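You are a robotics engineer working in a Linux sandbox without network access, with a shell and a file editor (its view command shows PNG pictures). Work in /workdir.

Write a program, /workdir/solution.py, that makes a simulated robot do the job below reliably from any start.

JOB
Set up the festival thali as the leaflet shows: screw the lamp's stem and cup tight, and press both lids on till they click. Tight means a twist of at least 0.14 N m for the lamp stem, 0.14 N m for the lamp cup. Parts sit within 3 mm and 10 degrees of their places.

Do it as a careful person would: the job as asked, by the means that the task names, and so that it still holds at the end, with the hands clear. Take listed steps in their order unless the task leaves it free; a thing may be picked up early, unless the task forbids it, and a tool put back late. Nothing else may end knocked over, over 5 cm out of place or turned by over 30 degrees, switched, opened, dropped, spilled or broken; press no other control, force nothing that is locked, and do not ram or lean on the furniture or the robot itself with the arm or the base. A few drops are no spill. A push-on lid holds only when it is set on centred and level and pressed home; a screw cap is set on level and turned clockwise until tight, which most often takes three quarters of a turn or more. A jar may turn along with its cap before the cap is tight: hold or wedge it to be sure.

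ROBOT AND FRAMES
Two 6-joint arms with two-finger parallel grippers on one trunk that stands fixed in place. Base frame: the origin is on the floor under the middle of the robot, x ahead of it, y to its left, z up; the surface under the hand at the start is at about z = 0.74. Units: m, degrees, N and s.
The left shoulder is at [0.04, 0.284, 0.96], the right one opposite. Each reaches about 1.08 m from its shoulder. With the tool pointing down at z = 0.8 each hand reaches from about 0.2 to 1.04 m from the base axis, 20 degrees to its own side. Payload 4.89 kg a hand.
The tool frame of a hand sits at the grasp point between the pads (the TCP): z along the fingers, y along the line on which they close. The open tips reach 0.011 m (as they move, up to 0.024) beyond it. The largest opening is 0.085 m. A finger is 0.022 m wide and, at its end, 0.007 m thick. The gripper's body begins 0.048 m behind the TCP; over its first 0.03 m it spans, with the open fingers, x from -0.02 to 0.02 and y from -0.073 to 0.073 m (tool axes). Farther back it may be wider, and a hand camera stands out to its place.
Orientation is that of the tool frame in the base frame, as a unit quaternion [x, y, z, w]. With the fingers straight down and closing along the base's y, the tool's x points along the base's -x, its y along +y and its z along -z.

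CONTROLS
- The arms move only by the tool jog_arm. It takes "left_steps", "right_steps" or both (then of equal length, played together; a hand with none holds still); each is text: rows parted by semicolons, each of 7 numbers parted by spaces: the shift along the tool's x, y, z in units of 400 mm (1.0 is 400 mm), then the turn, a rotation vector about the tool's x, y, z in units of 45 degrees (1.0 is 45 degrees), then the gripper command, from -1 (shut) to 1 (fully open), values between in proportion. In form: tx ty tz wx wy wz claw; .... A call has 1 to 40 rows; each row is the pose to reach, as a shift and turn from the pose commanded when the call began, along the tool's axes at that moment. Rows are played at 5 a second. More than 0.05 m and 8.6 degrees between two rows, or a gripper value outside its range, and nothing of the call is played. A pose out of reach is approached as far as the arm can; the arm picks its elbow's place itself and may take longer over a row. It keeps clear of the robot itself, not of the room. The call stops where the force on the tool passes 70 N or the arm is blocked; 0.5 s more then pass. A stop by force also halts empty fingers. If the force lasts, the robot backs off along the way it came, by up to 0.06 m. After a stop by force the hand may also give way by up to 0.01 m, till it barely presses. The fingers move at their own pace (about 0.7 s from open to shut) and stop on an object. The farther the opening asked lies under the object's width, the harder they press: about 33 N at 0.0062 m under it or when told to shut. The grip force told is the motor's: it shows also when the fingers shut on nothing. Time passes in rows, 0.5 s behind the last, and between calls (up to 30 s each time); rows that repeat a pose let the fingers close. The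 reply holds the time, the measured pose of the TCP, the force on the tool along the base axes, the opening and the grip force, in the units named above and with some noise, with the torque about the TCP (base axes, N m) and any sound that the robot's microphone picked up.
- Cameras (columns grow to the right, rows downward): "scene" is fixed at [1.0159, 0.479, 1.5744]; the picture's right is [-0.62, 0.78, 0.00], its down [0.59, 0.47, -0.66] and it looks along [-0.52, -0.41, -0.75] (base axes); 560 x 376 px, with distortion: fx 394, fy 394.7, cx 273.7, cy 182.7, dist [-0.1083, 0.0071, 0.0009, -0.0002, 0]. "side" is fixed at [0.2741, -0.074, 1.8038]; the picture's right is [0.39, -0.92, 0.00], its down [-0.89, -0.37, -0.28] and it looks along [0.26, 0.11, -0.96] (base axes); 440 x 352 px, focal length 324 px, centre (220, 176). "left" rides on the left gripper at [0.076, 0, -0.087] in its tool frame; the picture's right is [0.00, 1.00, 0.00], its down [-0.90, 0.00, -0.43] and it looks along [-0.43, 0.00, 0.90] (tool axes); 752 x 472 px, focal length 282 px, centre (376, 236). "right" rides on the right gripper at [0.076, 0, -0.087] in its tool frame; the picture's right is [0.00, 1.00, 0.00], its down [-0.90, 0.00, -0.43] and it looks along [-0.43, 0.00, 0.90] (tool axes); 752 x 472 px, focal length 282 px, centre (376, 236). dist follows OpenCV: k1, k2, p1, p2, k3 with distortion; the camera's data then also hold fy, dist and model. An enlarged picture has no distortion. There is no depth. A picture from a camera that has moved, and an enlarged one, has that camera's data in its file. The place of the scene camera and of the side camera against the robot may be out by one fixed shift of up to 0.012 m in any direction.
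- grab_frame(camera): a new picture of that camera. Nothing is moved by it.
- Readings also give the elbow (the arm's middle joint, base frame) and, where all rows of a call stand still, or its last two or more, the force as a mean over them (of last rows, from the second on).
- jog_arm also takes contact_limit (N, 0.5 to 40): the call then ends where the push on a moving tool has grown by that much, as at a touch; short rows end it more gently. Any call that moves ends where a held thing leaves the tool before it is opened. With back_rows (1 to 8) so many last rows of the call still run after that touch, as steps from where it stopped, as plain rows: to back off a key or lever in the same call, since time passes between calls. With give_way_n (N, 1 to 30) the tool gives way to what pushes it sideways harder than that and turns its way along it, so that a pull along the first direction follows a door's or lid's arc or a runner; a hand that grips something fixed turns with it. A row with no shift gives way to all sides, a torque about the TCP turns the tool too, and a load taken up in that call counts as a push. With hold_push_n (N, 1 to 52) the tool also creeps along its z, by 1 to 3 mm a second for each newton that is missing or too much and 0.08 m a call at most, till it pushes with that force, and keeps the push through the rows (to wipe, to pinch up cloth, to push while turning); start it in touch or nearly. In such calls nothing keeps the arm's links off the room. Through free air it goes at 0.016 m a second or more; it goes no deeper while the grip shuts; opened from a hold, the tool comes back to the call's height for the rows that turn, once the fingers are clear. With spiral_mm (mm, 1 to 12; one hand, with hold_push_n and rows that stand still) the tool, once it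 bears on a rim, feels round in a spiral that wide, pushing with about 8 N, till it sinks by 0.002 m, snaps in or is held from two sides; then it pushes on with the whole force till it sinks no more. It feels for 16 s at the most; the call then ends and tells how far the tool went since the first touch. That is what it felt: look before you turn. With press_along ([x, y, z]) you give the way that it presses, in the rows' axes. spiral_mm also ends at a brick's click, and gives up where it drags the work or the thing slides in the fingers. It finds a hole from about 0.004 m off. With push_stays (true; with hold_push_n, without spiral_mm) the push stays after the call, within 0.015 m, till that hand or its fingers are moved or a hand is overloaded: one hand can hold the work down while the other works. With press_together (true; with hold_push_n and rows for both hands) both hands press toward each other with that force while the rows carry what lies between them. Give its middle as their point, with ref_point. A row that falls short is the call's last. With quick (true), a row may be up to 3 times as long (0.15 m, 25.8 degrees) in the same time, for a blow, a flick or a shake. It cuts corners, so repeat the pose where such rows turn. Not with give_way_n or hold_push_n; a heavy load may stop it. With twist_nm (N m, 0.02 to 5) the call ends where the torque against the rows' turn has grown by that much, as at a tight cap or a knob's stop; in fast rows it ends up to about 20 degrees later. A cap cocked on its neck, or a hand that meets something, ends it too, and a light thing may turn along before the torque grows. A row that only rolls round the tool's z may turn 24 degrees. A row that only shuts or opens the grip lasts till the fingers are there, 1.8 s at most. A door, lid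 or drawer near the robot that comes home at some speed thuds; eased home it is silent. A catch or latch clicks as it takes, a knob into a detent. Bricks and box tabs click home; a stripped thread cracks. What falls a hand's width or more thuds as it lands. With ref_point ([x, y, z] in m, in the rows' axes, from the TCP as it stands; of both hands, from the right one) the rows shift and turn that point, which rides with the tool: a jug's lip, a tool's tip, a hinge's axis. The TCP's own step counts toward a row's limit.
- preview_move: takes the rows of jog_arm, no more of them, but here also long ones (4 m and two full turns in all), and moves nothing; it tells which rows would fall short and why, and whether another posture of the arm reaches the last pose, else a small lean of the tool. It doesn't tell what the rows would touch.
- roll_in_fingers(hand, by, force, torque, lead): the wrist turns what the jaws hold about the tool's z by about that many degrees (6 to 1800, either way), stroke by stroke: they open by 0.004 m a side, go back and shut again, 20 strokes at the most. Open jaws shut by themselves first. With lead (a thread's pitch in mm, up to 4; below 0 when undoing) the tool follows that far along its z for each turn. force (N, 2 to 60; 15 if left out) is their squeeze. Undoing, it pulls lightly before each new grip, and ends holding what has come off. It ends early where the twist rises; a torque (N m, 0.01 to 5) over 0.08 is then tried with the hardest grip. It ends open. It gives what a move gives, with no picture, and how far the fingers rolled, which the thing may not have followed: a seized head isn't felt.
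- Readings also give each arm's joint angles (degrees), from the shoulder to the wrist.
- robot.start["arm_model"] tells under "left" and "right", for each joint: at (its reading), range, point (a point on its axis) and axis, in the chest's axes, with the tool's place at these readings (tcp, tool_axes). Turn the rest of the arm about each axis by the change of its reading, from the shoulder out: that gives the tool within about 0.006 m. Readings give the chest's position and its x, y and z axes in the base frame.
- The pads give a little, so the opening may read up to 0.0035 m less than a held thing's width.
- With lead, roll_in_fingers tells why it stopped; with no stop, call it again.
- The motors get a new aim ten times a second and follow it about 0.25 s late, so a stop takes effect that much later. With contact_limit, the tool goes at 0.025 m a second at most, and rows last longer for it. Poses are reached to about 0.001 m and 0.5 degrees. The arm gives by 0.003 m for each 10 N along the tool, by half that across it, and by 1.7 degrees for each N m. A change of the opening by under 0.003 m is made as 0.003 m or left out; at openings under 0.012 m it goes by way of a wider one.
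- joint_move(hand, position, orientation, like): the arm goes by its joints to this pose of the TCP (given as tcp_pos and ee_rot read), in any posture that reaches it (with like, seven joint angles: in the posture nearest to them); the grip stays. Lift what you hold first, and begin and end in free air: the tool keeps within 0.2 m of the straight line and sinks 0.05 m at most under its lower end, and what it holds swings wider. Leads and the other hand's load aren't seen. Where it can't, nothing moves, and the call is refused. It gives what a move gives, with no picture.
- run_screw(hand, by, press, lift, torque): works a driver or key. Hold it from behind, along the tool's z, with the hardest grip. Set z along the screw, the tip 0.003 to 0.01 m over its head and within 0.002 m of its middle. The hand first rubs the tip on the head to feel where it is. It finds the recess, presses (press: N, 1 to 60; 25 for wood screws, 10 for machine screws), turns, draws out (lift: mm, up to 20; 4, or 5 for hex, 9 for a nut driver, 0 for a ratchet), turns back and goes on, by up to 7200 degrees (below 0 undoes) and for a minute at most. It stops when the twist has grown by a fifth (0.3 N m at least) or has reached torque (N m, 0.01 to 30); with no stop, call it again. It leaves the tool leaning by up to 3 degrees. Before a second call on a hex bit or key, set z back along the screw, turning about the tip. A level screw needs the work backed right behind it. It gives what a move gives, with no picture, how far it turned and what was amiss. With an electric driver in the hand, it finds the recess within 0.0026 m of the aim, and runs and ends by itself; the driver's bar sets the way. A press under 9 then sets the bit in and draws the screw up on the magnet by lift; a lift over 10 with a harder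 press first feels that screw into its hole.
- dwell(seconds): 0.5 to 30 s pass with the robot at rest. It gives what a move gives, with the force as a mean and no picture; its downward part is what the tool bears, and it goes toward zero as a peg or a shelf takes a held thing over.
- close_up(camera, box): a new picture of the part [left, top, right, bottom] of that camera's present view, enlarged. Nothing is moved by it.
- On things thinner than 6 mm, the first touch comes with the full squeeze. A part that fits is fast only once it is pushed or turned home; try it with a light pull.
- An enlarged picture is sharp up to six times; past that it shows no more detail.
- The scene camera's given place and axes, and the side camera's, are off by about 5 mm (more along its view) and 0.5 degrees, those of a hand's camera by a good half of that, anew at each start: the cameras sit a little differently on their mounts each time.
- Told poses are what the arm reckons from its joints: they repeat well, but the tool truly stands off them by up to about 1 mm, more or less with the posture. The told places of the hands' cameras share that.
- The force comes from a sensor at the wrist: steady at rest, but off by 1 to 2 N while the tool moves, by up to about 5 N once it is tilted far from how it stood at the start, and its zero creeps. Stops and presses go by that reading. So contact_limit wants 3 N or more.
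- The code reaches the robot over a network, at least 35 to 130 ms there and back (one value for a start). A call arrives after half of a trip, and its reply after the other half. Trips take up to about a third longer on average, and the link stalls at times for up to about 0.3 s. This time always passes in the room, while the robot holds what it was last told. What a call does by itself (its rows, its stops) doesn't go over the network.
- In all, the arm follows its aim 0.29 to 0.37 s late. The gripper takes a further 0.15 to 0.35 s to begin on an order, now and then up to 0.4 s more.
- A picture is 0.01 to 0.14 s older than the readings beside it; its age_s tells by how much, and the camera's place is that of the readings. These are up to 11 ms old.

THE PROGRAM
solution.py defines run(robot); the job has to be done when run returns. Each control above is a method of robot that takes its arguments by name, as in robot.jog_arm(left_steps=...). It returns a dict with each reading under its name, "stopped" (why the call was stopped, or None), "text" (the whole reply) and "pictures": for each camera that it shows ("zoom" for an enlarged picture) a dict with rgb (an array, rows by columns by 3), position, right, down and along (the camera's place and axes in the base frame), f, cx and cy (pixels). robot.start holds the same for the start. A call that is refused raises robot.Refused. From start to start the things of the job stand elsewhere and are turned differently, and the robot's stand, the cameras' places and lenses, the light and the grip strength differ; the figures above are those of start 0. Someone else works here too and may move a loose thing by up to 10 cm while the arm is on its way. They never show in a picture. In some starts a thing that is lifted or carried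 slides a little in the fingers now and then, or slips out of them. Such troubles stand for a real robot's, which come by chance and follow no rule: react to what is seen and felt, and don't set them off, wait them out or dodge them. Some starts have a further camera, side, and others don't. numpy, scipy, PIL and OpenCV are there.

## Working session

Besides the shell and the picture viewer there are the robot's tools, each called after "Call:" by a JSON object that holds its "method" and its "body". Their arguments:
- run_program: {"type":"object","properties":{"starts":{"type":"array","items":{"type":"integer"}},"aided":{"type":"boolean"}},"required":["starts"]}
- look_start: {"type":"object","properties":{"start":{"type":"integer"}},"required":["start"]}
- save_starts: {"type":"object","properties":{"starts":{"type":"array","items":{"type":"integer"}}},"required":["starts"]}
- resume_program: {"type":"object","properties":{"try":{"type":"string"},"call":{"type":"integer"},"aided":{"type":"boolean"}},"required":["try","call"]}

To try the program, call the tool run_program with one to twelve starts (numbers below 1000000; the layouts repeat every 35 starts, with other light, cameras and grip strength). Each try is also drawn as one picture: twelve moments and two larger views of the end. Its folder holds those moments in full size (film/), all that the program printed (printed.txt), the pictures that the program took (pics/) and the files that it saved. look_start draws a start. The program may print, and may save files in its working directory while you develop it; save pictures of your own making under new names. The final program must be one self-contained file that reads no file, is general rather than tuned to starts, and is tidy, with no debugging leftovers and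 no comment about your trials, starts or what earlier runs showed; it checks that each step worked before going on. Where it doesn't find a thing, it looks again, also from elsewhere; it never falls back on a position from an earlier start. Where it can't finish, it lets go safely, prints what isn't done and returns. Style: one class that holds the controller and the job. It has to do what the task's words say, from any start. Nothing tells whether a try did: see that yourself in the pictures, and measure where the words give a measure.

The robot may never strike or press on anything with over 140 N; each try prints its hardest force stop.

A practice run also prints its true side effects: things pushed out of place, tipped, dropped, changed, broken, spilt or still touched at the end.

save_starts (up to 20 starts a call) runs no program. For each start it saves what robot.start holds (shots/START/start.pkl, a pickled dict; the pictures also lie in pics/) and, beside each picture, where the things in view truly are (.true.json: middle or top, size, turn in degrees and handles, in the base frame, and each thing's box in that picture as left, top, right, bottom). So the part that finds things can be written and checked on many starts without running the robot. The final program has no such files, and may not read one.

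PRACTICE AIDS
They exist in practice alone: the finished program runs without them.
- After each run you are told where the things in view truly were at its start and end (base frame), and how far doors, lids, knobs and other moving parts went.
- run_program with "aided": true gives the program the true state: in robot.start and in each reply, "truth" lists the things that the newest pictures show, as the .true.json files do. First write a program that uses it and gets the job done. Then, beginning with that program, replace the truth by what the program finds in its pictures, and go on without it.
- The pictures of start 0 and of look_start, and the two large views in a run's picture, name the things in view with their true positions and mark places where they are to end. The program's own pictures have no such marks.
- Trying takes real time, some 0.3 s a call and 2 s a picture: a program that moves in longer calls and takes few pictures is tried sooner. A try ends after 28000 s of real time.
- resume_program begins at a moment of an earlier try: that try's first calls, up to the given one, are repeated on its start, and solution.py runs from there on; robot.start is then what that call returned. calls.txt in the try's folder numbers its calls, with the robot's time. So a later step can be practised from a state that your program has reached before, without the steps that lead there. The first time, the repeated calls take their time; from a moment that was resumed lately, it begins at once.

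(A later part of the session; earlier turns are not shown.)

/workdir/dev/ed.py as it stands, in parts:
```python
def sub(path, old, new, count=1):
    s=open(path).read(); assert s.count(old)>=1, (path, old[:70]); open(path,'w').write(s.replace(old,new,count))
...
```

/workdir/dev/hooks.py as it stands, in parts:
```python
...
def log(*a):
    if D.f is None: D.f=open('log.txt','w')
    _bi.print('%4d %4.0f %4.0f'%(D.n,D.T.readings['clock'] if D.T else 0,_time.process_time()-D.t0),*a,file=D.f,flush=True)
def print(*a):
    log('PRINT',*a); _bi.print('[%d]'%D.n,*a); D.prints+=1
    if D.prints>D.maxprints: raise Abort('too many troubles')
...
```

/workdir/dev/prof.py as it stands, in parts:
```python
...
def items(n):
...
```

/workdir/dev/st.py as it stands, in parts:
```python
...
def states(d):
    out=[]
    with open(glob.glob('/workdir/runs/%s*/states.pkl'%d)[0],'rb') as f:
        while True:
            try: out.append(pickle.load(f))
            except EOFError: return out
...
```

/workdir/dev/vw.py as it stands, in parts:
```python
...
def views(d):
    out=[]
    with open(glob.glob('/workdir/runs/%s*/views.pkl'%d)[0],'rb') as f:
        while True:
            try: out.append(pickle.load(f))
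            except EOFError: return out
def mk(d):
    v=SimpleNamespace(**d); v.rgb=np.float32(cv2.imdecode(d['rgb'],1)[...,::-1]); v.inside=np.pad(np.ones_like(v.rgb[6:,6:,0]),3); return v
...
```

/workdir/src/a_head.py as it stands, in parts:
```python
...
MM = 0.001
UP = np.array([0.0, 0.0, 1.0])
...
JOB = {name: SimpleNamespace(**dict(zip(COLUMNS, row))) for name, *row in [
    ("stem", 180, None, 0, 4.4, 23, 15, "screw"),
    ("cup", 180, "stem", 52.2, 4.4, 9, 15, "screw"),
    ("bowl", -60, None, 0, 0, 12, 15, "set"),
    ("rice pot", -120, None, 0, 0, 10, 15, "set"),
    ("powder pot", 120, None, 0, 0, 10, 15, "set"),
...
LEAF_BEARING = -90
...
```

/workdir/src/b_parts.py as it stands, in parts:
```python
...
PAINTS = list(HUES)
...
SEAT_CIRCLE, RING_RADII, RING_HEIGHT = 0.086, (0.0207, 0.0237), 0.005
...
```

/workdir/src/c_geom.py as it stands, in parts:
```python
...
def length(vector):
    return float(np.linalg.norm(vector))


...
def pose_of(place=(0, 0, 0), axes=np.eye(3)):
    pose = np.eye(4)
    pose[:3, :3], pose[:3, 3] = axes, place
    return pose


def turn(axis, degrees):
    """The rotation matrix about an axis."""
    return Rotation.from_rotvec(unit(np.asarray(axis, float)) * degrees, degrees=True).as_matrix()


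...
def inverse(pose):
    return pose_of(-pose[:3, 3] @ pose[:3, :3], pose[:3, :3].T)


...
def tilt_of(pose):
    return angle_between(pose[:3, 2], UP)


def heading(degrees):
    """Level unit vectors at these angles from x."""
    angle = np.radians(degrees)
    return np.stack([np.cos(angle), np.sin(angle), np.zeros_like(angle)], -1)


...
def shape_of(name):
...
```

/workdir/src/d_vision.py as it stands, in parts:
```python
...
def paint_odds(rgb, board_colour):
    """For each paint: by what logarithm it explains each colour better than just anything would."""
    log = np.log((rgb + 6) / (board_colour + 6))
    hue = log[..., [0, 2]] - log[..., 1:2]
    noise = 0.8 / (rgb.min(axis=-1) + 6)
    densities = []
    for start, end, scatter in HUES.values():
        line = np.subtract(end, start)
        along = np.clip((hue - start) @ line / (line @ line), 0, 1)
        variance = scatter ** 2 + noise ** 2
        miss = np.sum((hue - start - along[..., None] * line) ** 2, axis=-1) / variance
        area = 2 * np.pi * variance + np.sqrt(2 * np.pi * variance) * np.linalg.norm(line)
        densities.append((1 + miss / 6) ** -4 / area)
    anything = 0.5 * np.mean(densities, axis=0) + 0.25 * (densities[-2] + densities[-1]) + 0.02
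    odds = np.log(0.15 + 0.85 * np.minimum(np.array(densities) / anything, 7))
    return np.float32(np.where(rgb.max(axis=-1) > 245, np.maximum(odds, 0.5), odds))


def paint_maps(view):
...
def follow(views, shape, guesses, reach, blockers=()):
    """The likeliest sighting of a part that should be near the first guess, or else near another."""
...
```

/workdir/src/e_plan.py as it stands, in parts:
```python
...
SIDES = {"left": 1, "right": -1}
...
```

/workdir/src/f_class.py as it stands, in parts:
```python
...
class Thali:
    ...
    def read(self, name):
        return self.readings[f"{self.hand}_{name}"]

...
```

```bash
cd /workdir; sed -n 331,790p src/f_class.py
```

```text
        for view in views:
            view.rgb = cv2.GaussianBlur(view.rgb, (0, 0), 0.6)
            with_edges(view, 0.0018)
        guess = pose_of(self.plate[:3, 3] - PLATE_FLOOR * UP)
        self.board = fit_outline(views, board_outline(), guess, 0.05, range(-5, 6))[0]
        self.easel = fit_outline(views, easel_outline(), shifted(guess, (0.32, 0, -BOARD_SIZE[2])), 0.11,
                                 range(-24, 25, 2))[0]
        for (hand, side), view in zip(SIDES.items(), views):
            spots = np.array(list(product(np.linspace(-0.14, 0.14, 15), side * np.linspace(0.15, 0.38, 12), [0])))
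            colours = sample(view.rgb, project(view, apply(self.board, spots)))
            self.arms[hand].board_colour = np.median(colours, axis=0)

    def survey(self, hand, shift=(0, 0)):
        """Looks over a hand's side: forgets the parts that are gone and names what stands out."""
        self.use(hand)
        self.arm.opening = FULL_OPENING
        self.travel(self.lookout(*shift))
        view = self.look()
        for name, pose in list(self.loose.items()):
            paint, area = paint_support([view], shape_of(name), pose, self.blockers(pose[:3, 3], name))
            if self.hand_for(pose[:3, 3]) == hand and area > 1e-4 and paint < 0.1:
                del self.loose[name]
        covers = [apply(self.plate, PLATE_RADIUS * heading(np.arange(0, 360, 5)) + 0.006 * UP),
                  apply(self.easel, easel_cloud()[::7])]
        covers += [apply(pose, shape_of(name).cloud) for name, pose in self.things().items()]
        spots = np.array([ray_to_level(view, pixel, self.board[2, 3] + 0.012)
                          for pixel in stand_outs(view, covers)]).reshape(-1, 3)
        ahead, outward = ((spots - self.board[:3, 3])[:, :2] * (1, SIDES[hand])).T
        near = (ahead > -0.28) & (ahead < 0.42) & (outward > -0.03) & (outward < 0.6)
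        if len(spots) and len(self.things()) < len(JOB):
            self.identify(spots[near & in_sight(view, spots)][:14], 0.014)

    def identify(self, spots, reach):
        """Tries the parts at these spots. A sighting replaces a weaker one of the same part."""
        known = {name: self.evidence[name] if name in self.loose else 0 for name in JOB if name not in self.seated}
        sightings = []
        for spot in spots:
            view = self.look(spot, 0.05 + reach)
            for name in known:
                if known[name] < CERTAIN and paint_share(view, shape_of(name), spot) > 0.12:
                    sighting = recognise([view], shape_of(name), spot, self.ground, reach, self.blockers(spot))
                    sightings += [(name, sighting)] * bool(sighting.sure and sighting.paint > 0.1)
        for name, sighting in sorted(sightings, key=lambda pair: -pair[1].evidence):
            middle = apply(sighting.pose, shape_of(name).middle)
            free = all(length((apply(pose, shape_of(other).middle) - middle)[:2]) > 0.028
                       for other, pose in self.things(name, *carriers(name, self.seated)).items())
            if free and sighting.evidence > known[name]:
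                self.loose[name] = sighting.pose
                known[name] = self.evidence[name] = sighting.evidence

    def search_plate(self, name):
        """Looks for a part that may have fallen on the plate."""
        middle = self.plate[:3, 3] + 0.015 * UP
        view = self.two_views(middle, 0.15, 0.3)[0]
        spots = [middle + (x, y, 0) for x, y in product(np.linspace(-0.12, 0.12, 9), repeat=2) if np.hypot(x, y) < 0.135]
        spots.sort(key=lambda spot: -paint_share(view, shape_of(name), spot))
        for first in range(0, 24, 4):
            self.identify(spots[first:first + 4], 0.018)

    def locate(self, name):
        """Finds a part and makes the hand on its side the working one."""
        first = self.hand_for(self.loose[name][:3, 3]) if name in self.loose else self.hand
        shifts = np.roll(LOOKOUTS, -(self.attempt // 2), axis=0)
        for number, (shift, hand) in enumerate(product(shifts, sorted(SIDES, key=lambda hand: hand != first))):
            self.survey(hand, shift)
            if name not in self.loose and number in (1, 5):
                self.search_plate(name)
            if name in self.loose:
                return self.use(self.hand_for(self.loose[name][:3, 3]))
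        raise RuntimeError("it is not found")

    def inspect(self, name):
        """Measures a loose part closely."""
        shape = shape_of(name)
        middle = apply(self.loose[name], shape.middle)
        views = self.two_views(middle, 0.062)
        seen = recognise(views, shape, middle, self.ground, 0.016, self.blockers(middle, name))
        if not seen.sure:
            seen = follow(views, shape, [self.loose[name]], 0.004, self.blockers(middle, name))
        if not seen.sure:
            del self.loose[name]
            raise RuntimeError("it is not where it was")
        self.loose[name], self.evidence[name] = seen.pose, CERTAIN

    def sight_load(self):
        """Measures how the part sits in the fingers, and tells whether it could. One camera judges
        range poorly, so the first measure, whose range is known, corrects the later ones."""
        load, shape = self.load, shape_of(self.load.name)
        pose = self.tool() @ load.pose
        view = self.look(apply(pose, shape.middle), 0.05)
        guesses = [turned(pose, turn(view.tool[:3, 1], angle), view.tool[:3, 3] + 0.012 * view.tool[:3, 2])
                   for angle in (0, -7, 7, -14, 14, -22, 22, -30, 30)]
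        seen = follow([view], shape, guesses, 0.008, self.blockers(pose[:3, 3]))
        middle = apply(seen.pose, shape.middle)
        sight = unit(middle - view.camera[:3, 3])
        if load.bias is None:
            load.bias = seen.sure * np.clip((apply(pose, shape.middle) - middle) @ sight, -0.002, 0.002)
        if seen.sure:
            load.pose = inverse(view.tool) @ shifted(seen.pose, load.bias * sight)
        return seen.sure

    # ---------------------------------------------------------------------------------- handling

    def plan_grip(self, name, grips):
        """The best of these grips that is clear: the grip, its tool pose and the opening to come in with."""
        shape, pose = shape_of(name), self.loose[name]
        if not shape.leaves:
            pose = pose_of(pose[:3, 3], turn(UP, bearing(pose[:3, 2])) @ turn((0, 1, 0), tilt_of(pose)))
        options, turns = [], pose @ spins(shape)
        for grip in grips:
            tools = turns @ grip.tool
            leans, slopes = np.degrees(np.arccos(np.clip(-tools[:, 2, 2], -1, 1))), abs(tools[:, 2, 1])
            costs = grip.cost + (leans / 50) ** 2 + 2 * slopes + (tools[:, 0, 0] + 1) / 5 + self.chance(len(tools))
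            options += [(costs[k], grip, tools[k]) for k in np.flatnonzero(leans < MOST_LEAN)]
        tight = self.relief(0.003, name, *carriers(name, self.seated))
        roomy, best = self.relief(0.01, name), (np.inf, None)
        for cost, grip, tool in sorted(options, key=lambda option: option[0])[:4000]:
            if cost > best[0]:
                break
            for spare, penalty in ((0.018, 0), (0.009, 0.6)):
                opening = min(grip.width + spare, FULL_OPENING)
                hand = hand_points(grip.width, opening)
                way = [shifted(tool, -back * tool[:3, 2]) for back in (0, 0.02, 0.045, 0.07)]
                if all(overlap(self.arm, tight, step, hand) < 0 for step in way):
                    cramped = overlap(self.arm, roomy, shifted(tool, 0.005 * UP), hand) > 0
                    best = min(best, (cost + penalty + 0.8 * cramped, (grip, tool, opening)), key=lambda pair: pair[0])
                    break
        return best[1]

    def pick(self, name, grips):
        """Closes the fingers on a loose part. Tells whether any of the grips was clear."""
        plan = self.plan_grip(name, grips)
        if plan is None:
            return False
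        grip, tool, opening = plan
        shape, pose, relief = shape_of(name), self.loose[name], self.relief(0.008)
        for back in np.arange(0.02, 0.1, 0.01):
            before = shifted(tool, -back * tool[:3, 2])
            if overlap(self.arm, relief, before, hand_points(opening)) < 0:
                break
        self.arm.opening = opening
        self.travel(before)
        self.glide(before, exact=True)
        middle = apply(pose, shape.middle)
        seen = follow([self.look(middle, 0.055)], shape, [pose], 0.003, self.blockers(middle, name))
        if not seen.sure or length(apply(seen.pose, shape.middle) - middle) > 0.004:
            raise RuntimeError("it has moved")
        if self.move(way_between(self.arm, self.tool(), tool, SLOW), contact_limit=5):
            raise RuntimeError("the fingers met something")
        self.glide(tool, exact=True)
        self.close(name, grip.width)
        self.sounds = ""
        self.load = SimpleNamespace(name=name, pose=inverse(self.tool()) @ self.loose.pop(name), bias=None, grip=grip,
                                    width=self.read("gripper_width"), force=self.read("finger_force"))
        self.sight_load()
        return True

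    def close(self, name, width):
        """Closes the jaws on a part, softly where it calls for that, and checks that it is there."""
        squeeze = JOB[name].squeeze * MM
        for _ in range(4):
            if squeeze < 0.005:
                self.grip(width - squeeze + 0.006)
            self.grip(width - squeeze)
            if squeeze > 0.005 or self.read("finger_force") > 2:
                break
            squeeze += 0.0006
        if abs(self.read("gripper_width") - width) > 0.004 or self.read("finger_force") < 1.5:
            raise RuntimeError("the jaws do not feel it")

    def let_go(self):
        """Opens the jaws and draws the hand back."""
        load, self.load = self.load, None
        if self.read("finger_force") > 1:
            spare = 0.003 if load and JOB[load.name].fixing == "ease" else 0.009
            self.grip(max(self.arm.opening + 0.004, self.read("gripper_width") + spare))
        if load:
            self.loose[load.name] = self.tool() @ load.pose
        tool = self.tool()
        if tool[2, 3] < TABLE_HEIGHT + 0.17:
            self.glide(shifted(tool, -0.015 * tool[:3, 2]), SLOW)
            self.glide(shifted(tool, -0.05 * tool[:3, 2]), CARRY)

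    def carried_points(self):
        points = hand_points(self.read("gripper_width"), self.arm.opening if not self.load else self.load.width)
        if self.load:
            points = np.vstack([points, apply(self.load.pose, shape_of(self.load.name).cloud)])
        return points

    def plan_release(self, targets, *without):
        """Of these poses for the held part, each with a cost, the best that leaves the hand room."""
        tight, roomy = self.relief(0.003, *without), self.relief(0.01, *without)
        hand, to_tool = hand_points(self.load.width, self.load.width + 0.009), inverse(self.load.pose)
        best = (np.inf, None)
        for cost, target in sorted(targets, key=lambda pair: pair[0]):
            if cost > best[0]:
                break
            tool = target @ to_tool
            way = [shifted(tool, -back * tool[:3, 2]) for back in (0, 0.025, 0.05)] + [shifted(tool, 0.05 * UP)]
            if all(overlap(self.arm, tight, step, hand) < 0 for step in way):
                cost += (posture(self.arm, tool).twist / 150) ** 2 + self.chance()
                cost += overlap(self.arm, roomy, shifted(tool, 0.005 * UP), hand) > 0
                best = min(best, (cost, target), key=lambda pair: pair[0])
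        if best[1] is None:
            raise RuntimeError("there is no room for the hand")
        return best[1]

    def attitude_to_rest(self):
        """The held part's attitude for setting down, turned as the hand needs it."""
        grip, held = self.load.grip, self.load.pose[:3, :3]
        planned = inverse(grip.tool)[:3, :3]
        twin = swing(planned[:, 2], held[:, 2]) @ planned
        return (np.eye(3) if grip.rest is None else grip.rest) @ twin.T @ held

    def set_aside(self):
        """Sets the held part down on a free, flat spot that the hand which is to mount it reaches."""
        shape, start, mounter = shape_of(self.load.name), self.tool(), self.arms[self.mounter(self.load.name)]
        attitude = self.attitude_to_rest()
        others = [apply(pose, shape_of(name).cloud)[:, :2] for name, pose in self.things().items()]
        others = np.vstack(others + [apply(self.plate, PLATE_RADIUS * heading(np.arange(0, 360, 3)))[:, :2]])
        grid = product(np.linspace(-0.12, 0.12, 13), SIDES[self.hand] * np.linspace(0.06, 0.36, 16), [0])
        spots = apply(self.board, np.array(list(grid)))
        rooms = cdist(spots[:, :2], others).min(axis=1) - shape.radius
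        targets = []
        for spot, room in zip(spots, rooms):
            if room > 0.012 and length((spot - self.plate[:3, 3])[:2]) > PLATE_RADIUS and reaches(mounter, spot):
                cost = 30 * max(0, 0.05 - room) + 2 * length((spot - start[:3, 3])[:2])
                pose = pose_of(spot - attitude @ shape.middle, attitude)
                pose = shifted(pose, -gap(shape, pose, self.ground) * UP)
                targets += [(cost, turned(pose, turn(UP, yaw), spot)) for yaw in range(0, 360, 30)]
        target = self.plan_release(targets)
        self.travel(shifted(target, 0.015 * UP) @ inverse(self.load.pose))
        self.sight_load()
        pose = self.tool() @ self.load.pose
        lean = swing(pose[:3, 2], target[:3, 2])
        if angle_between(pose[:3, 2], target[:3, 2]) < 20:
            self.glide(turned(self.tool(), lean, pose[:3, 3]), SLOW)
        self.put_down_here()

    def put_down_here(self):
        """Lowers the held part till it touches, and lets go."""
        height = gap(shape_of(self.load.name), self.tool() @ self.load.pose, self.ground)
        start = self.tool()
        if height < 0.012 or not self.feel(shifted(start, (0.008 - height) * UP), SLOW):
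            self.feel(shifted(start, -(height + 0.003) * UP), CREEP)
        self.let_go()

    def seat(self):
        """Carries the held part to its place and lowers it till it sits."""
        load, job, shape = self.load, JOB[self.load.name], shape_of(self.load.name)
        stack = carriers(load.name, self.seated)
        mouth = max([RING_HEIGHT, *((self.seated[name][2, 3] + shape_of(name).height) for name in stack)])
        hover = max(mouth - job.foot * MM, 0.009) + 0.01
        homes = self.home(load.name) @ spins(shape)
        if job.on and shape_of(job.on).leaves:
            across = bearing(inverse(load.pose)[:3, 1])
            leaf = bearing(self.seated[job.on][:3, 0])
            homes = [self.home(load.name, leaf + yaw - across) for yaw in range(0, 360, 36)]
        target = self.plan_release([(0, shifted(home, job.short * MM * UP)) for home in homes], *stack)
        yaw = bearing((inverse(self.plate) @ target)[:3, 0])

        def goal(above):
            home = self.home(load.name, yaw)
            if job.on:
                home[:2, 3] = (self.plate @ self.seated[job.on])[:2, 3]
            return shifted(home, (job.short * MM + above) * UP) @ inverse(load.pose)

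        self.travel(goal(hover))
        for _ in range(3):
            if not self.sight_load():
                raise RuntimeError("it is not seen clearly in the fingers")
            self.sight_plate([self.look()])
            self.check_grip()
            self.glide(goal(hover - 0.004), SLOW, exact=True)
            if self.lower(goal(0)):
                return
            self.glide(goal(hover), SLOW)
        raise RuntimeError("it does not go in")

    def check_grip(self):
        """A part that has slid far in the fingers has to be taken anew."""
        tips = apply(inverse(self.load.pose), (0, 0, tip_reach(self.load.width)))
        deeper = JOB[self.load.name].tips * MM - tips[2]
        if deeper > 0.002 or angle_between(self.load.pose[:3, 2], -UP) > 8 or length(tips[:2]) > 0.007:
            raise RuntimeError("it has slid in the fingers")

    def lower(self, goal):
        """Lowers the held part by feel. Tells whether it came down as far as the goal."""
        if JOB[self.load.name].fixing == "ease":
            self.feel(goal, CREEP, limit=3)
        else:
            self.feel(shifted(goal, -0.003 * UP), CREEP)
            if self.tool()[2, 3] - goal[2, 3] > 0.002:
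                self.jog([np.zeros(6)] * 3, hold_push_n=8, spiral_mm=3)
        return self.tool()[2, 3] - goal[2, 3] < 0.002

    def press(self):
        """Presses the held lid on, harder and harder, till it clicks."""
        name = self.load.name
        for force in (2, 12, 20, 28, 36, 44, 52):
            self.jog([np.zeros(6)] * 8, hold_push_n=force)
            if "snap" in self.sounds or "click" in self.sounds:
                self.fixed.add(name)
            if name in self.fixed:
                break
        self.jog([np.zeros(6)] * 8, hold_push_n=2)
        if name not in self.fixed:
            self.set_aside()
            raise RuntimeError("it does not click")

    def screw(self):
        """Turns the held part clockwise, stroke by stroke, till it is tight."""
        load, self.load = self.load, None
        foot = self.loose[load.name] = self.tool() @ load.pose
        place = foot[:3, 3] + (JOB[load.name].tips * MM + tip_reach(load.grip.width)) * UP
        zeros = []
        for _ in range(9):
            self.grip(load.width + 0.014)
            start = pose_of(place, DOWN)
            start = start @ pose_of(axes=turn(UP, -MOST_TWIST - posture(self.arm, start).twist))
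            self.roll(-MOST_TWIST - self.twist(), 23)
            self.glide(start, exact=True)
            zeros.append(self.torque())
            self.close(load.name, load.grip.width)
            if self.roll(2 * MOST_TWIST - 40, 12, THREAD_PITCH, twist_nm=0.1) and self.tighten(np.mean(zeros)):
                self.fixed.add(load.name)
                return
            place[2] -= THREAD_PITCH * (self.twist() + MOST_TWIST) / 360
        load.pose = inverse(self.tool()) @ self.loose.pop(load.name)
        self.load = load
        self.set_aside()
        raise RuntimeError("the thread does not take")

    def tighten(self, zero):
        """Turns on in small steps, and at last bears down to hold the plate. Tells whether the torque
        shows the part to be tight."""
        torques = []
        for step in range(12):
            self.roll(3, 3, **({"hold_push_n": 10} if step > 6 else {}))
            torques.append(self.torque() - zero)
            if step and not 0.04 < np.mean(torques[-2:]) < GOOD_TORQUE:
                break
        return np.mean(torques[-2:]) > LEAST_TORQUE + 0.025

    # ------------------------------------------------------------------------------------ moving

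    @property
    def arm(self):
        return self.arms[self.hand]

    def read(self, name):
        return self.readings[f"{self.hand}_{name}"]

    def tool(self):
        return tool_of(self.readings, self.hand)

    def twist(self):
        return posture(self.arm, self.tool()).twist

    def torque(self):
        """The torque against a clockwise turn, as the mean of the last reading and a new one."""
        last = self.read("ft_torque")[2]
        self.readings = self.robot.dwell(seconds=0.5)
        return (last + self.read("ft_torque")[2]) / 2

    def jog(self, rows, **options):
        """Plays rows of shifts and turns along the tool's axes. Tells why they were stopped, if they were."""
        claw = 2 * np.clip(self.arm.opening / FULL_OPENING, 0, 1) - 1
        steps = "; ".join(" ".join(f"{value:.5f}" for value in (*row[:3] / 0.4, *row[3:] / 45, claw)) for row in rows)
        self.readings = self.robot.jog_arm(**{f"{self.hand}_steps": steps}, **options)
        self.sounds += self.readings["text"].partition("heard")[2]
        load = self.load
        if load and (self.read("gripper_width") < load.width - 0.005 or self.read("finger_force") < 0.3 * load.force):
            self.load = None
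            raise RuntimeError("it slipped out of the fingers")
        return self.readings["stopped"]

    def grip(self, opening):
        self.arm.opening = opening
        self.jog([np.zeros(6)] * 3)

    def roll(self, degrees, pace, pitch=0.0, **options):
        """Turns the tool about its own axis, following a thread of this pitch."""
        angles = np.linspace(0, degrees, int(abs(degrees) / pace) + 2)[1:]
        rows = [np.array([0, 0, pitch * angle / 360, 0, 0, angle]) for angle in [*angles, degrees]]
        return self.jog(rows, **options)

    def move(self, poses, **options):
        """Takes the tool through poses, one row each."""
        for first in range(0, len(poses), 22):
            steps = inverse(self.tool()) @ np.array(poses[first:first + 22])
            rows = np.hstack([steps[:, :3, 3], Rotation.from_matrix(steps[:, :3, :3]).as_rotvec(degrees=True)])
            stopped = self.jog([*rows, rows[-1]], **options)
            if stopped:
                return stopped
        return None

    def feel(self, goal, pace, limit=4):
        """Goes straight toward the goal till it touches something. Tells whether it did."""
        return bool(self.move(way_between(self.arm, self.tool(), goal, pace), contact_limit=limit))

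    def follow_way(self, poses):
        stopped = self.move(poses)
        miss = inverse(poses[-1]) @ self.tool()
        if stopped or length(miss[:3, 3]) > 0.008 or tilt_of(miss) > 4:
            raise RuntimeError(stopped or "the arm fell short")

    def glide(self, goal, pace=FAST, exact=False):
        """Goes straight to the goal."""
        if not exact or length((goal - self.tool())[:3, 3]) > 0.0003 or length(goal - self.tool()) > 0.005:
            self.follow_way(way_between(self.arm, self.tool(), goal, pace))
        for _ in range(2 * exact):
            if length((goal - self.tool())[:3, 3]) > 0.0003:
                self.follow_way([goal])

    def travel(self, goal):
        """Goes to the goal over everything in the way, and no higher than that takes."""
        start, points = self.tool(), self.carried_points()
        relief, pace = (self.relief(0.014), CARRY) if self.load else (self.relief(0.018), FAST)
        vias = [None]
        if length((goal - start)[:2, 3]) > 0.1:
            grid = product((-0.12, -0.04, 0.04, 0.12), np.linspace(-0.36, 0.36, 9), [0])
            vias += [np.append(spot[:2], (start[2, 3] + goal[2, 3]) / 2) for spot in apply(self.board, list(grid))]
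        best = (np.inf, None, None)
        for via in vias:
            poses = [start, *way_between(self.arm, start, goal, 0.015, via)]
            toll = 0.2 * np.linalg.norm(np.diff([pose[:3, 3] for pose in poses], axis=0), axis=1).sum()
            level = min(start[2, 3], goal[2, 3])
            needs = (pose[2, 3] + overlap(self.arm, relief, pose, points) for pose in poses)
            for number, need in enumerate(needs):
                level = max(level, need if need < CEILING or number > 2 else start[2, 3] + 0.03)
                if level + toll > best[0]:
                    break
            best = min(best, (level + toll + 0.005 * (via is not None), level, via), key=lambda option: option[0])
        _, level, via = best
        if level is None or level > CEILING:
            raise RuntimeError("there is no clear way")
        corners = [start, at_least(start, level), at_least(goal, level), goal]
        via = None if via is None else np.append(via[:2], (corners[1][2, 3] + corners[2][2, 3]) / 2)
        legs = [way_between(self.arm, a, b, pace, through)
                for a, b, through in zip(corners, corners[1:], (None, via, None)) if length(a - b) > 1e-4]
        if legs:
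            self.follow_way([pose for leg in legs for pose in (*leg, leg[-1])][:-1])


def carriers(name, seated):
    """The seated parts under a part's place."""
    below = JOB[name].on
    return [below, *carriers(below, seated)] if below in seated else []


def run(robot):
    Thali(robot).run()
```

```bash
cd /workdir; cat dev/hooks.py dev/build.py dev/ed.py dev/lg dev/st.py dev/crop.py dev/vw.py dev/vis.py dev/truths.py dev/off.py; ls runs | tail -30; nproc; free -g
```

```text
# ===================== DEV HOOKS =====================
import time as _time, pickle as _pickle, traceback as _tb, builtins as _bi
np.set_printoptions(precision=1,suppress=True,linewidth=200)
TN={'stem':'lamp stem','cup':'lamp cup','bowl':'sweet bowl','rice pot':'rice pot','powder pot':'powder pot','laddoo':'laddoo sweet','rice lid':'rice pot lid','powder lid':'powder pot lid','bell':'hand bell','urn':'copper urn','tea light':'tea light','crown':'leaf crown','coconut':'model coconut'}
D=SimpleNamespace(truth={},n=0,views=0,T=None,f=None,t0=0,maxcalls=1500,maxprints=8,prints=0)
class Abort(Exception): pass
def log(*a):
    if D.f is None: D.f=open('log.txt','w')
    _bi.print('%4d %4.0f %4.0f'%(D.n,D.T.readings['clock'] if D.T else 0,_time.process_time()-D.t0),*a,file=D.f,flush=True)
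def print(*a):
    log('PRINT',*a); _bi.print('[%d]'%D.n,*a); D.prints+=1
    if D.prints>D.maxprints: raise Abort('too many troubles')
class Spy:
    def __init__(s,r): s.r=r; s.start=r.start; s.Refused=r.Refused
    def __getattr__(s,k):
        f=getattr(s.r,k)
        def g(**kw):
            if D.n>D.maxcalls: raise Abort('too many calls')
            D.n+=1; o=f(**kw)
            for t in o.get('truth') or []: D.truth[t['name']]=t
            if k=='jog_arm':
                h=D.T.hand; opt={a:b for a,b in kw.items() if 'steps' not in a}; tail=o['text'].split('chest axes')[1].split('\n',1)[1:]
                if opt or o['stopped'] or tail: log('    jog',opt,np.array(o[h+'_tcp_pos'])*1e3,'F',o[h+'_wrist_force'],'w',o[h+'_gripper_width'],o[h+'_finger_force'],'|',(o['stopped'] or '')[:90],'|',tail[0][:200].replace('\n',' / ') if tail else '')
            return o
        return g
def _err(n,pose):
    t=D.truth.get(TN[n]); m=apply(pose,shape_of(n).middle)
    return '%s tilt %.0f'%(m*1e3,tilt_of(pose))+(' err %s true tilt %d'%((m-t['centre'])*1e3,t['tilt']) if t else '')
def _wrapf(name,show):
    f=globals()[name]
    def g(*a,**k):
        r=f(*a,**k); show(r,a,k); return r
    globals()[name]=g
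def _nm(sh): return [n for n in JOB if shape_of(n) is sh][0]
def _sight(tag):
    def show(r,a,k):
        n=_nm(a[1]); log('   ',tag,n,'v%d'%D.views,'e%.2f p%.2f ev%.2f'%(r.edges,r.paint,r.evidence),'sure' if r.sure else 'UNSURE',len(r.free),_err(n,r.pose))
    return show
_wrapf('recognise',_sight('rec')); _wrapf('follow',_sight('fol'))
_wrapf('fit_plate',lambda r,a,k:log('    plate',r[0][:3,3]*1e3,'yaw %.2f tilt %.2f s%.2f'%(bearing(r[0][:3,0]),tilt_of(r[0]),r[1])))
_wrapf('solve_mount',lambda r,a,k:log('    mount',r[0][:3,3]*1e3,Rotation.from_matrix(r[0][:3,:3]).as_rotvec(degrees=True).round(2).tolist(),r[1][:3,3]*1e3,'%.5f'%r[2],D.truth.get('thali plate',{}).get('centre')))
_wrapf('fit_outline',lambda r,a,k:log('    outline',r[0][:3,3]*1e3,'%.1f s%.2f'%(bearing(r[0][:3,0]),r[1]),[(D.truth[n]['centre'],D.truth[n]['yaw']) for n in('green project board','thali leaflet') if n in D.truth]))
def _wrapm(name,after=None,quiet=False):
    f=getattr(Thali,name)
    def g(s,*a,**k):
        if not quiet: log(name,s.hand,*[x for x in a if isinstance(x,(str,tuple))])
        r=f(s,*a,**k)
        if after: after(s,r,a)
        return r
    g.__name__=name; setattr(Thali,name,g)
for _n in 'install survey inspect confirm audit set_aside put_down_here seat press screw let_go_safely search_plate find_plate calibrate'.split(): _wrapm(_n)
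def _look(s,v,a):
    D.views+=1
    d=dict(vars(v)); d['rgb']=cv2.imencode('.jpg',np.uint8(v.rgb)[...,::-1],[1,97,cv2.IMWRITE_JPEG_SAMPLING_FACTOR,cv2.IMWRITE_JPEG_SAMPLING_FACTOR_444])[1]; d['inside']=None
    d.update(truth=dict(D.truth),call=D.n,hand=s.hand,plate=s.plate,board=s.board,easel=s.easel,loose=dict(s.loose),seated=dict(s.seated),load=s.load and (s.load.name,s.load.pose))
    with open('views.pkl','ab') as f: _pickle.dump(d,f)
_wrapm('look',_look,True)
_wrapm('plan_grip',lambda s,r,a:log('  grip',None if r is None else 'lean %.0f slope %.2f w %.1f open %.0f twist %.0f phi %.0f rest %s'%(angle_between(r[1][:3,2],-UP),r[1][2,1],r[0].width*1e3,r[2]*1e3,posture(s.arm,r[1]).twist,angle_between(r[0].tool[:3,2],-UP),None if r[0].rest is None else round(angle_between(r[0].rest[:,2],UP)))),True)
_wrapm('close',lambda s,r,a:log('  closed',s.read('gripper_width'),s.read('finger_force'),'for %.1f'%(a[1]*1e3)),True)
_wrapm('sight_load',lambda s,r,a:log('  held',s.load.pose[:3,3]*1e3,'lean %.1f bias %.1f'%(angle_between(s.load.pose[:3,2],-UP),s.load.bias*1e3)),True)
_wrapm('lower',lambda s,r,a:log('  lowered',(s.tool()-a[0])[:3,3]*1e3,r),True)
_wrapm('torque',lambda s,r,a:log('  torque %.3f twist %.0f'%(r,s.twist())),True)
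_wrapm('confirm',lambda s,r,a:log('  SEATED',a[0],(inverse(s.home(a[0]))@s.plate@s.seated[a[0]])[:3,3]*1e3,'tilt %.1f'%tilt_of(s.seated[a[0]])),True)
def _dump(s,r=None,a=None):
    with open('states.pkl','ab') as f: _pickle.dump((D.n,{k:v for k,v in vars(s).items() if k not in('robot','readings','troubles')}),f)
for _n in 'confirm prepare take_upright inspect locate'.split(): _wrapm(_n,_dump,True)
def run(robot):
    D.t0=_time.process_time(); D.T=Thali(Spy(robot))
    try: main(D.T)
    except Abort as e: log('ABORT',e); _bi.print('ABORT',e)
    except Exception: log(_tb.format_exc()); raise
    log('END')
def main(T): T.run()
import sys,glob
s=''.join(open(f).read() for f in sorted(glob.glob('/workdir/src/[a-z]_*.py')))
if sys.argv[1]!='final':
    s+=open('/workdir/dev/hooks.py').read()
    for f in sys.argv[2:]: s+='\n'+open(f).read()
compile(s,'solution.py','exec'); open('/workdir/solution.py','w').write(s); print(len(s.splitlines()),'lines')

def sub(path, old, new, count=1):
    s=open(path).read(); assert s.count(old)>=1, (path, old[:70]); open(path,'w').write(s.replace(old,new,count))
def between(path, start, end, new):
    s=open(path).read(); a=s.index(start); b=s.index(end,a+1); open(path,'w').write(s[:a]+new+s[b:])
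A,B,C,V,P,F=['/workdir/src/'+n+'.py' for n in 'a_head b_parts c_geom d_vision e_plan f_class'.split()]
H='/workdir/dev/hooks.py'
#!/bin/bash
# lg RUN from to [all]
f=$(ls -d /workdir/runs/$1*/log.txt | head -1)
if [ -z "$4" ]; then x=" rec .*UNSURE\|torque\|twist_nm\|survey\|let_go_safely\|  closed"; else x="zzzz"; fi
awk -v a=$2 -v b=$3 '$1>=a && $1<=b' $f | grep -v "$x" | sed "s/stopped in row [0-9]* ([a-z]* hand): //g; s/the force on the tool changed by.*/TOUCH/; s/'contact_limit'/cl/; s/  */ /g; s/ true tilt/ tt/" | sed -E 's/^ ?([0-9]+) [0-9]+ [0-9]+/\1/' | cut -c1-170
from vw import *
def states(d):
    out=[]
    with open(glob.glob('/workdir/runs/%s*/states.pkl'%d)[0],'rb') as f:
        while True:
            try: out.append(pickle.load(f))
            except EOFError: return out
if __name__=='__main__':
    np.set_printoptions(precision=1,suppress=True)
    V=views(sys.argv[1]); v=V[int(sys.argv[2])-1]
    for n,p in v['loose'].items():
        m=apply(p,shape_of(n).middle); t=v['truth'].get(TN[n])
        print(n,m*1e3,round(tilt_of(p)),None if t is None else ((m-t['centre'])*1e3,t['tilt']))
from vw import *
# crop.py RUN:view:part ... -> crops round the part's true place
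ims=[];lab=[];cache={}
for a in sys.argv[2:]:
    r,k,n=a.split(':'); V=cache.setdefault(r,None) or views(r); cache[r]=V
    d=V[int(k)-1]; v=mk(d); t=d['truth'][TN[n]]
    f=focus(v,np.array(t['centre']),.06,.0004); ims.append(np.uint8(np.clip(f.rgb,0,255))); lab.append(a)
mont(ims,'/tmp/m.png',int(sys.argv[1]),None,lab)
from vis import *
def views(d):
    out=[]
    with open(glob.glob('/workdir/runs/%s*/views.pkl'%d)[0],'rb') as f:
        while True:
            try: out.append(pickle.load(f))
            except EOFError: return out
def mk(d):
    v=SimpleNamespace(**d); v.rgb=np.float32(cv2.imdecode(d['rgb'],1)[...,::-1]); v.inside=np.pad(np.ones_like(v.rgb[6:,6:,0]),3); return v
if __name__=='__main__':
    V=views(sys.argv[1]); ks=[int(k) for k in sys.argv[4:]]
    mont([np.uint8(mk(V[k-1]).rgb) for k in ks],'/tmp/m.png',int(sys.argv[2]),int(sys.argv[3]),['v%d'%k for k in ks])
import sys,glob
sys.path.insert(0,'/workdir/dev')
for _f in sorted(glob.glob('/workdir/src/[a-f]_*.py')): exec(compile(open(_f).read(),_f,'exec'))
from data import *
from mont import mont
TN={'stem':'lamp stem','cup':'lamp cup','bowl':'sweet bowl','rice pot':'rice pot','powder pot':'powder pot','laddoo':'laddoo sweet','rice lid':'rice pot lid','powder lid':'powder pot lid','bell':'hand bell','urn':'copper urn','tea light':'tea light','crown':'leaf crown','coconut':'model coconut'}
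_a=np.radians(25.45)
MOUNT=pose_of([.0768,0,-.0861],np.array([[0,1,0],[-np.cos(_a),0,-np.sin(_a)],[-np.sin(_a),0,np.cos(_a)]]).T)
def mkview(p,corr=np.eye(4),opening=.085,ref=None):
    R=Rotation.from_matrix(np.stack([p['right'],p['down'],p['along']],1)).as_matrix()
    cam=pose_of(p['position'],R)
    return SimpleNamespace(rgb=p['rgb'].astype(np.float32),f=p['f'],centre=np.array([p['cx']-.5,p['cy']-.5]),camera=cam@corr,tool=cam@inverse(MOUNT),opening=opening,board_colour=ref,inside=np.pad(np.ones((466,746),np.float32),3))
def overlay(view,shape,pose,blockers=(),zoom=1,spread=.0004):
    im=np.clip(view.rgb,0,255).astype(np.uint8); im=cv2.resize(im,None,fx=zoom,fy=zoom,interpolation=cv2.INTER_CUBIC)
    e=model_edges(view,shape,pose,blockers)
    if len(e[0])==0: return im
    px,ac=pixels_and_normals(view,pose,e[0],e[1]); off,tr=match_edges(view,px,ac,spread/view.grain)
    for u,t in zip(px,tr): cv2.circle(im,tuple(np.round(((u+.5)*zoom-.5)*16).astype(int)),14,(0,255,255) if t>.4 else (255,0,255),-1,cv2.LINE_AA,4)
    return im
import json,glob,pickle,numpy as np
def truth(s):
    T={}
    for f in sorted(glob.glob('/workdir/shots/%d/pics/*.true.json'%s)):
        d=json.load(open(f))
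        for t in (d if isinstance(d,list) else d.get('things',d)): T[t['name']]=t
    return T
def start(s): return pickle.load(open('/workdir/shots/%d/start.pkl'%s,'rb'))
"""offline planner test on the true layouts"""
from vis import *
from truths import *
import time
class R:
    Refused=ValueError
def true_pose(n,t,ground):
    sh=shape_of(n); best=None
    for az in range(0,360,15):
        A=turn(UP,az)@turn((0,1,0),t['tilt'])@turn(UP,t['yaw']-az); p=pose_of(np.array(t['centre'])-A@sh.middle,A); g=abs(gap(sh,p,ground))
        if best is None or g<best[0]-1e-4: best=g,p
    return best[1]
for s in map(int,sys.argv[1:]) if sys.argv[1:] else range(35):
    T=truth(s); r=R(); r.start=start(s); X=Thali(r)
    X.plate=pose_of([*T['thali plate']['centre'][:2],.754]); X.board=pose_of([*T['green project board']['centre'][:2],.749]); L=T.get('thali leaflet',dict(centre=X.plate[:3,3]+[.31,0,0],yaw=-90)); X.easel=pose_of([*L['centre'][:2],.74],turn(UP,L['yaw']+90))
    X.loose={n:true_pose(n,T[TN[n]],X.ground) for n in JOB}; out=''; t0=time.time()
    for n in JOB:
        X.hand=X.hand_for(X.loose[n][:3,3]); p=X.plan_grip(n,mounting_grips(n))
        if p is None:
            p=X.plan_grip(n,shifting_grips(n))
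            out+=' | %s(%d) '%(n,T[TN[n]]['tilt'])+('NONE' if p is None else 'lean%.0f phi%.0f rest%.0f w%.0f'%(angle_between(p[1][:3,2],-UP),angle_between(p[0].tool[:3,2],-UP),angle_between(p[0].rest[:,2],UP),p[0].width*1e3))
        elif p[0].cost>0 or p[2]-p[0].width<.015: out+=' | %s(%d) tight'%(n,T[TN[n]]['tilt'])
        del X.loose[n]
    print(s,out,'%.0fs'%(time.time()-t0))
005_start21
006_start21
007_start37
007_start38
007_start44
007_start45
007_start63
007_start69
008_start21
009_start21
010_start21
011_start21
012_start56
013_start56
014_start56
015_start56
016_start56
017_start56
018_start37
018_start38
018_start44
018_start56
019_start37
019_start38
019_start44
019_start47
019_start48
019_start54
019_start66
019_start69
2
               total        used        free      shared  buff/cache   available
Mem:               3           0           3           0           0           3
Swap:              0           0           0
```

```bash
cd /workdir; for r in 44 69 37 38 48 54 66 47; do echo "== $r"; awk '/ confirm /{c=1; next} /install|audit|let_go_safely|survey/{c=0} c&&/ fol | rec /{print}' runs/019_start$r/log.txt | awk '{ $2="";$3=""; print}' | sed -E 's/\[[^]]*\] tilt/tilt/; s/  */ /g' | grep " fol " | awk '{printf "%s; ", $0} END{print ""}' | sed -E 's/ fol / /g; s/ev[-0-9.]+ //g; s/ tilt [0-9]+ err \[[^]]*\] true tilt [0-9]+//g; s/ sure//g'; done
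```

```text
== 44
167 stem v56 e0.62 p1.61 3; 244 cup v65 e0.59 p1.60 3; 276 bowl v74 e0.62 p1.80 6; 307 rice pot v83 e0.66 p0.73 3; 373 powder pot v116 e0.59 p0.78 3; 457 laddoo v135 e0.84 p1.49 3; 492 rice lid v144 e0.68 p1.26 3; 527 powder lid v153 e0.62 p1.43 3; 559 bell v162 e0.58 p-0.22 UNSURE 6; 829 bell v372 e0.63 p0.09 3; 863 urn v381 e0.65 p1.23 3; 897 tea light v390 e0.72 p1.38 6; 928 crown v399 e0.65 p1.76 3; 959 coconut v408 e0.63 p1.77 3; 967 bell v412 e0.59 p-0.35 UNSURE 6; 977 powder pot v416 e0.63 p-1.36 UNSURE 3; 987 urn v420 e0.59 p1.34 6; 987 powder lid v420 e0.58 p1.37 3; 987 rice lid v420 e0.68 p1.41 3; 987 laddoo v420 e0.74 p1.53 3; 987 rice pot v420 e0.63 p-1.23 UNSURE 3; 991 rice pot v422 e0.61 p-1.67 UNSURE 3; 1001 bowl v426 e0.71 p-0.34 3; 1001 cup v426 e0.63 p0.92 6; 1001 stem v426 e0.52 p1.34 3; 
== 69
166 stem v58 e0.68 p1.35 3; 247 cup v67 e0.61 p1.56 3; 277 bowl v76 e0.67 p1.79 3; 305 rice pot v85 e0.68 p0.87 3; 338 powder pot v94 e0.55 p0.78 3; 371 laddoo v103 e0.81 p1.48 3; 406 rice lid v112 e0.63 p1.25 3; 495 powder lid v141 e0.71 p1.35 6; 
== 37
164 stem v58 e0.68 p1.57 6; 273 cup v84 e0.59 p1.58 3; 300 bowl v93 e0.67 p1.78 3; 354 rice pot v107 e0.68 p0.52 3; 388 powder pot v116 e0.61 p0.78 3; 415 laddoo v125 e0.85 p1.59 3; 449 rice lid v134 e0.68 p1.15 3; 482 powder lid v143 e0.66 p1.42 3; 515 bell v152 e0.61 p-0.36 UNSURE 3; 
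== 38
170 stem v58 e0.69 p1.41 3; 242 cup v67 e0.61 p1.57 3; 273 bowl v76 e0.65 p1.78 6; 305 rice pot v85 e0.65 p0.68 3; 338 powder pot v94 e0.63 p0.77 3; 370 laddoo v103 e0.82 p1.57 3; 404 rice lid v112 e0.66 p1.22 3; 439 powder lid v121 e0.64 p1.43 6; 471 bell v130 e0.60 p-0.30 UNSURE 6; 792 bell v389 e0.59 p-0.14 UNSURE 3; 
== 48
298 stem v123 e0.59 p1.49 3; 373 cup v132 e0.56 p1.62 6; 404 bowl v141 e0.59 p1.79 3; 435 rice pot v150 e0.62 p0.80 3; 466 powder pot v159 e0.64 p0.79 3; 495 laddoo v168 e0.81 p1.11 3; 529 rice lid v177 e0.69 p1.21 3; 564 powder lid v186 e0.60 p1.46 3; 595 bell v195 e0.64 p-0.14 6; 623 urn v204 e0.67 p1.27 3; 657 tea light v213 e0.72 p1.37 3; 687 crown v222 e0.64 p1.75 3; 
== 54
167 stem v58 e0.73 p1.50 6; 246 cup v67 e0.64 p1.58 3; 278 bowl v76 e0.70 p1.81 3; 309 rice pot v85 e0.68 p0.92 3; 340 powder pot v94 e0.61 p0.84 3; 373 laddoo v103 e0.82 p1.49 3; 405 rice lid v112 e0.65 p1.25 3; 439 powder lid v121 e0.64 p1.48 3; 472 bell v130 e0.62 p-0.16 6; 499 urn v139 e0.65 p1.15 3; 531 tea light v148 e0.69 p1.33 6; 565 crown v157 e0.69 p1.75 6; 598 coconut v166 e0.66 p1.77 3; 606 urn v170 e0.52 p1.35 3; 606 bell v170 e0.55 p0.00 UNSURE 6; 610 bell v172 e0.60 p-0.24 UNSURE 3; 620 powder pot v176 e0.63 p-1.62 UNSURE 3; 630 rice pot v180 e0.53 p-1.70 UNSURE 3; 
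== 66
157 stem v58 e0.62 p1.45 3; 232 cup v67 e0.59 p1.60 6; 262 bowl v76 e0.60 p1.79 3; 294 rice pot v85 e0.68 p0.81 3; 327 powder pot v94 e0.61 p0.78 3; 360 laddoo v103 e0.82 p1.54 3; 429 rice lid v131 e0.66 p1.22 3; 464 powder lid v140 e0.64 p1.40 3; 521 bell v154 e0.57 p-0.02 UNSURE 3; 598 bell v202 e0.58 p0.09 3; 
== 47
171 stem v61 e0.69 p1.24 3; 
```

```bash
cd /workdir/dev; python3 crop.py 4 019_start44:162:bell 019_start44:161:bell 019_start37:152:bell 019_start38:130:bell 019_start54:130:bell "019_start54:85:rice pot" "019_start54:94:powder pot" "019_start54:176:powder pot"
```

```text
(no output)
```

View /tmp/m.png

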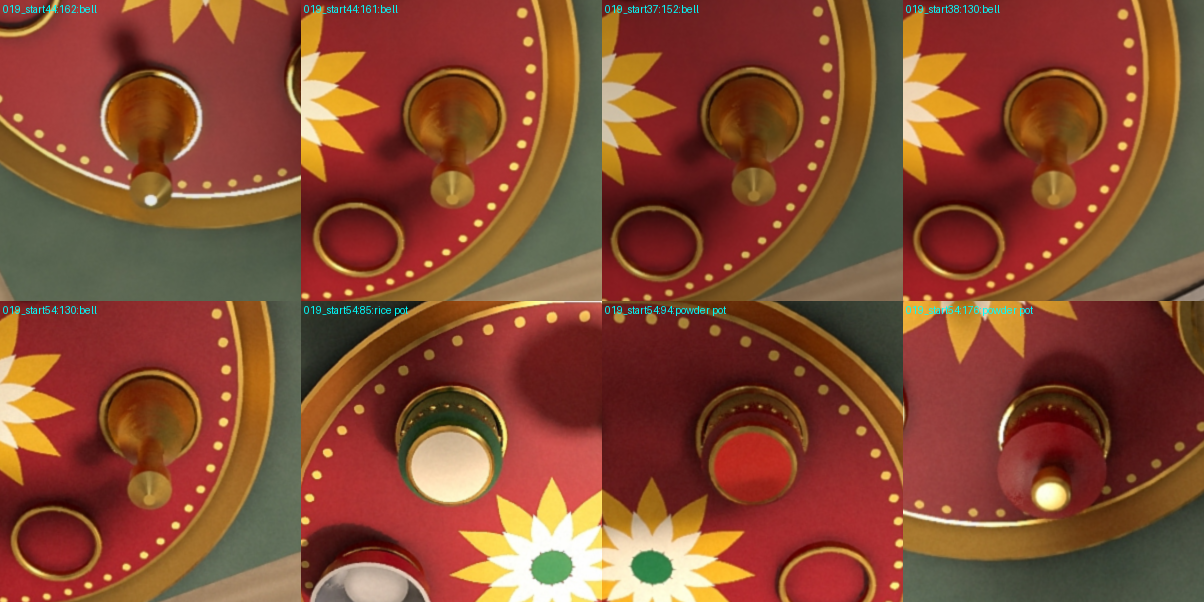

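```bash
cd /workdir/dev; cat > nul.py <<'EOF'
from st import *
import re,sys
np.set_printoptions(precision=1,suppress=True)
def home(plate,n):
    j=JOB[n]; return plate@pose_of(SEAT_CIRCLE*heading(j.place)+j.foot*MM*UP,turn(UP,LEAF_BEARING))
for r in sys.argv[1:]:
    V=views(r); log=open(glob.glob('/workdir/runs/%s*/log.txt'%r)[0]).read()
    conf={}
    for m in re.finditer(r'confirm \w+ ([a-z ]+)\n.*\n.* fol \1 v(\d+)',log): conf.setdefault(m[1],int(m[2]))
    bc={h:[d['board_colour'] for d in V if d['hand']==h and d['board_colour'] is not None][0] for h in SIDES}
    out=[];out2=[]
    for n,k in conf.items():
        vs=[mk(V[k-1]),mk(V[k-2])]; d=V[k-1]; pl=d['plate']
        bl=[(shape_of(a),pl@p) for a,p in d['seated'].items() if a!=n]
        s=follow(vs,shape_of(n),[home(pl,n)],.006,bl); out.append('%s %.2f %.2f'%(n,s.edges,s.paint))
        for t in JOB:
            if JOB[t].on==n:
                s=follow(vs,shape_of(t),[home(pl,t)],.006,bl+[(shape_of(n),home(pl,n))]); miss=inverse(home(pl,t))@s.pose
                out2.append('%s %.2f %.2f%s'%(t,s.edges,s.paint,' SURE d%.1f t%.0f'%(length(miss[:3,3])*1e3,tilt_of(miss)) if s.sure else ''))
    cal=[mk(d) for d in V[:16] if d['f']>300 and d['plate'] is not None][-2:]
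    for v in cal: v.board_colour=bc[v.hand]
    S=states(r)[0][1]; pl=S['plate']
    for v in cal: v.camera=v.camera@S['arms'][v.hand].fault
    for n in JOB:
        if not JOB[n].on:
            s=follow(cal,shape_of(n),[home(pl,n)],.006); miss=inverse(home(pl,n))@s.pose
            out2.append('%s %.2f %.2f%s'%(n,s.edges,s.paint,' SURE d%.1f t%.0f'%(length(miss[:3,3])*1e3,tilt_of(miss)) if s.sure else ''))
    print(r,'TRUE',' | '.join(out)); print('   NULL',' | '.join(out2),flush=True)
EOF
python3 - <<'EOF'
from ed import *
sub(V,'''    odds = np.log(0.15 + 0.85 * np.minimum(np.array(densities) / anything, 7))
''','''    odds = np.log(0.15 + 0.85 * np.minimum(np.array(densities) / anything, 7))
    brass, copper = PAINTS.index("brass"), PAINTS.index("copper")
    odds[brass] = np.maximum(odds[brass], odds[copper] - 0.8)  # Brass that mirrors the plate looks like copper.
''')
EOF
time python3 nul.py 019_start44 019_start54 019_start38
```

```text
019_start44 TRUE stem 0.62 1.67 | cup 0.58 1.64 | bowl 0.62 1.81 | rice pot 0.66 0.73 | powder pot 0.61 0.79 | laddoo 0.83 1.46 | rice lid 0.67 1.20 | powder lid 0.61 1.48 | bell 0.56 0.38 | urn 0.64 1.30 | tea light 0.72 1.35 | crown 0.65 1.76 | coconut 0.63 1.77
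   NULL cup 0.13 -0.37 | tea light 0.50 -1.90 | laddoo 0.20 -1.68 | rice lid 0.35 -1.33 | powder lid 0.27 -0.31 | crown 0.20 -1.40 | coconut 0.22 -1.80 | stem 0.07 -0.88 | bowl 0.46 -1.90 | rice pot 0.46 -1.72 | powder pot 0.28 0.21 | bell 0.51 -1.58 | urn 0.22 -1.51
019_start54 TRUE stem 0.71 1.58 | cup 0.64 1.62 | bowl 0.69 1.81 | rice pot 0.68 0.93 | powder pot 0.60 0.90 | laddoo 0.82 1.49 | rice lid 0.65 1.25 | powder lid 0.64 1.56 | bell 0.62 0.42 | urn 0.64 1.12 | tea light 0.69 1.35 | crown 0.69 1.75 | coconut 0.65 1.78
   NULL cup 0.10 -0.39 | tea light 0.56 -1.26 | laddoo 0.19 -1.68 | rice lid 0.38 -0.92 | powder lid 0.28 -0.38 | crown 0.20 -1.58 | coconut 0.25 -1.78 | stem 0.10 -0.83 | bowl 0.37 -1.50 | rice pot 0.31 -1.74 | powder pot 0.27 0.13 | bell 0.32 -1.39 | urn 0.27 -1.58
019_start38 TRUE stem 0.68 1.53 | cup 0.61 1.62 | bowl 0.64 1.78 | rice pot 0.63 0.67 | powder pot 0.63 0.83 | laddoo 0.80 1.56 | rice lid 0.66 1.23 | powder lid 0.64 1.48 | bell 0.58 0.35
   NULL cup 0.10 -0.37 | tea light 0.52 -1.35 | laddoo 0.12 -1.68 | rice lid 0.36 -1.28 | powder lid 0.30 -0.30 | stem 0.05 -1.58 | bowl 0.17 -1.42 | rice pot 0.23 -1.80 | powder pot 0.59 -0.37 | bell 0.34 -0.77 | urn 0.24 -1.05
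real	0m13.982s
user	0m13.774s
sys	0m0.352s
```

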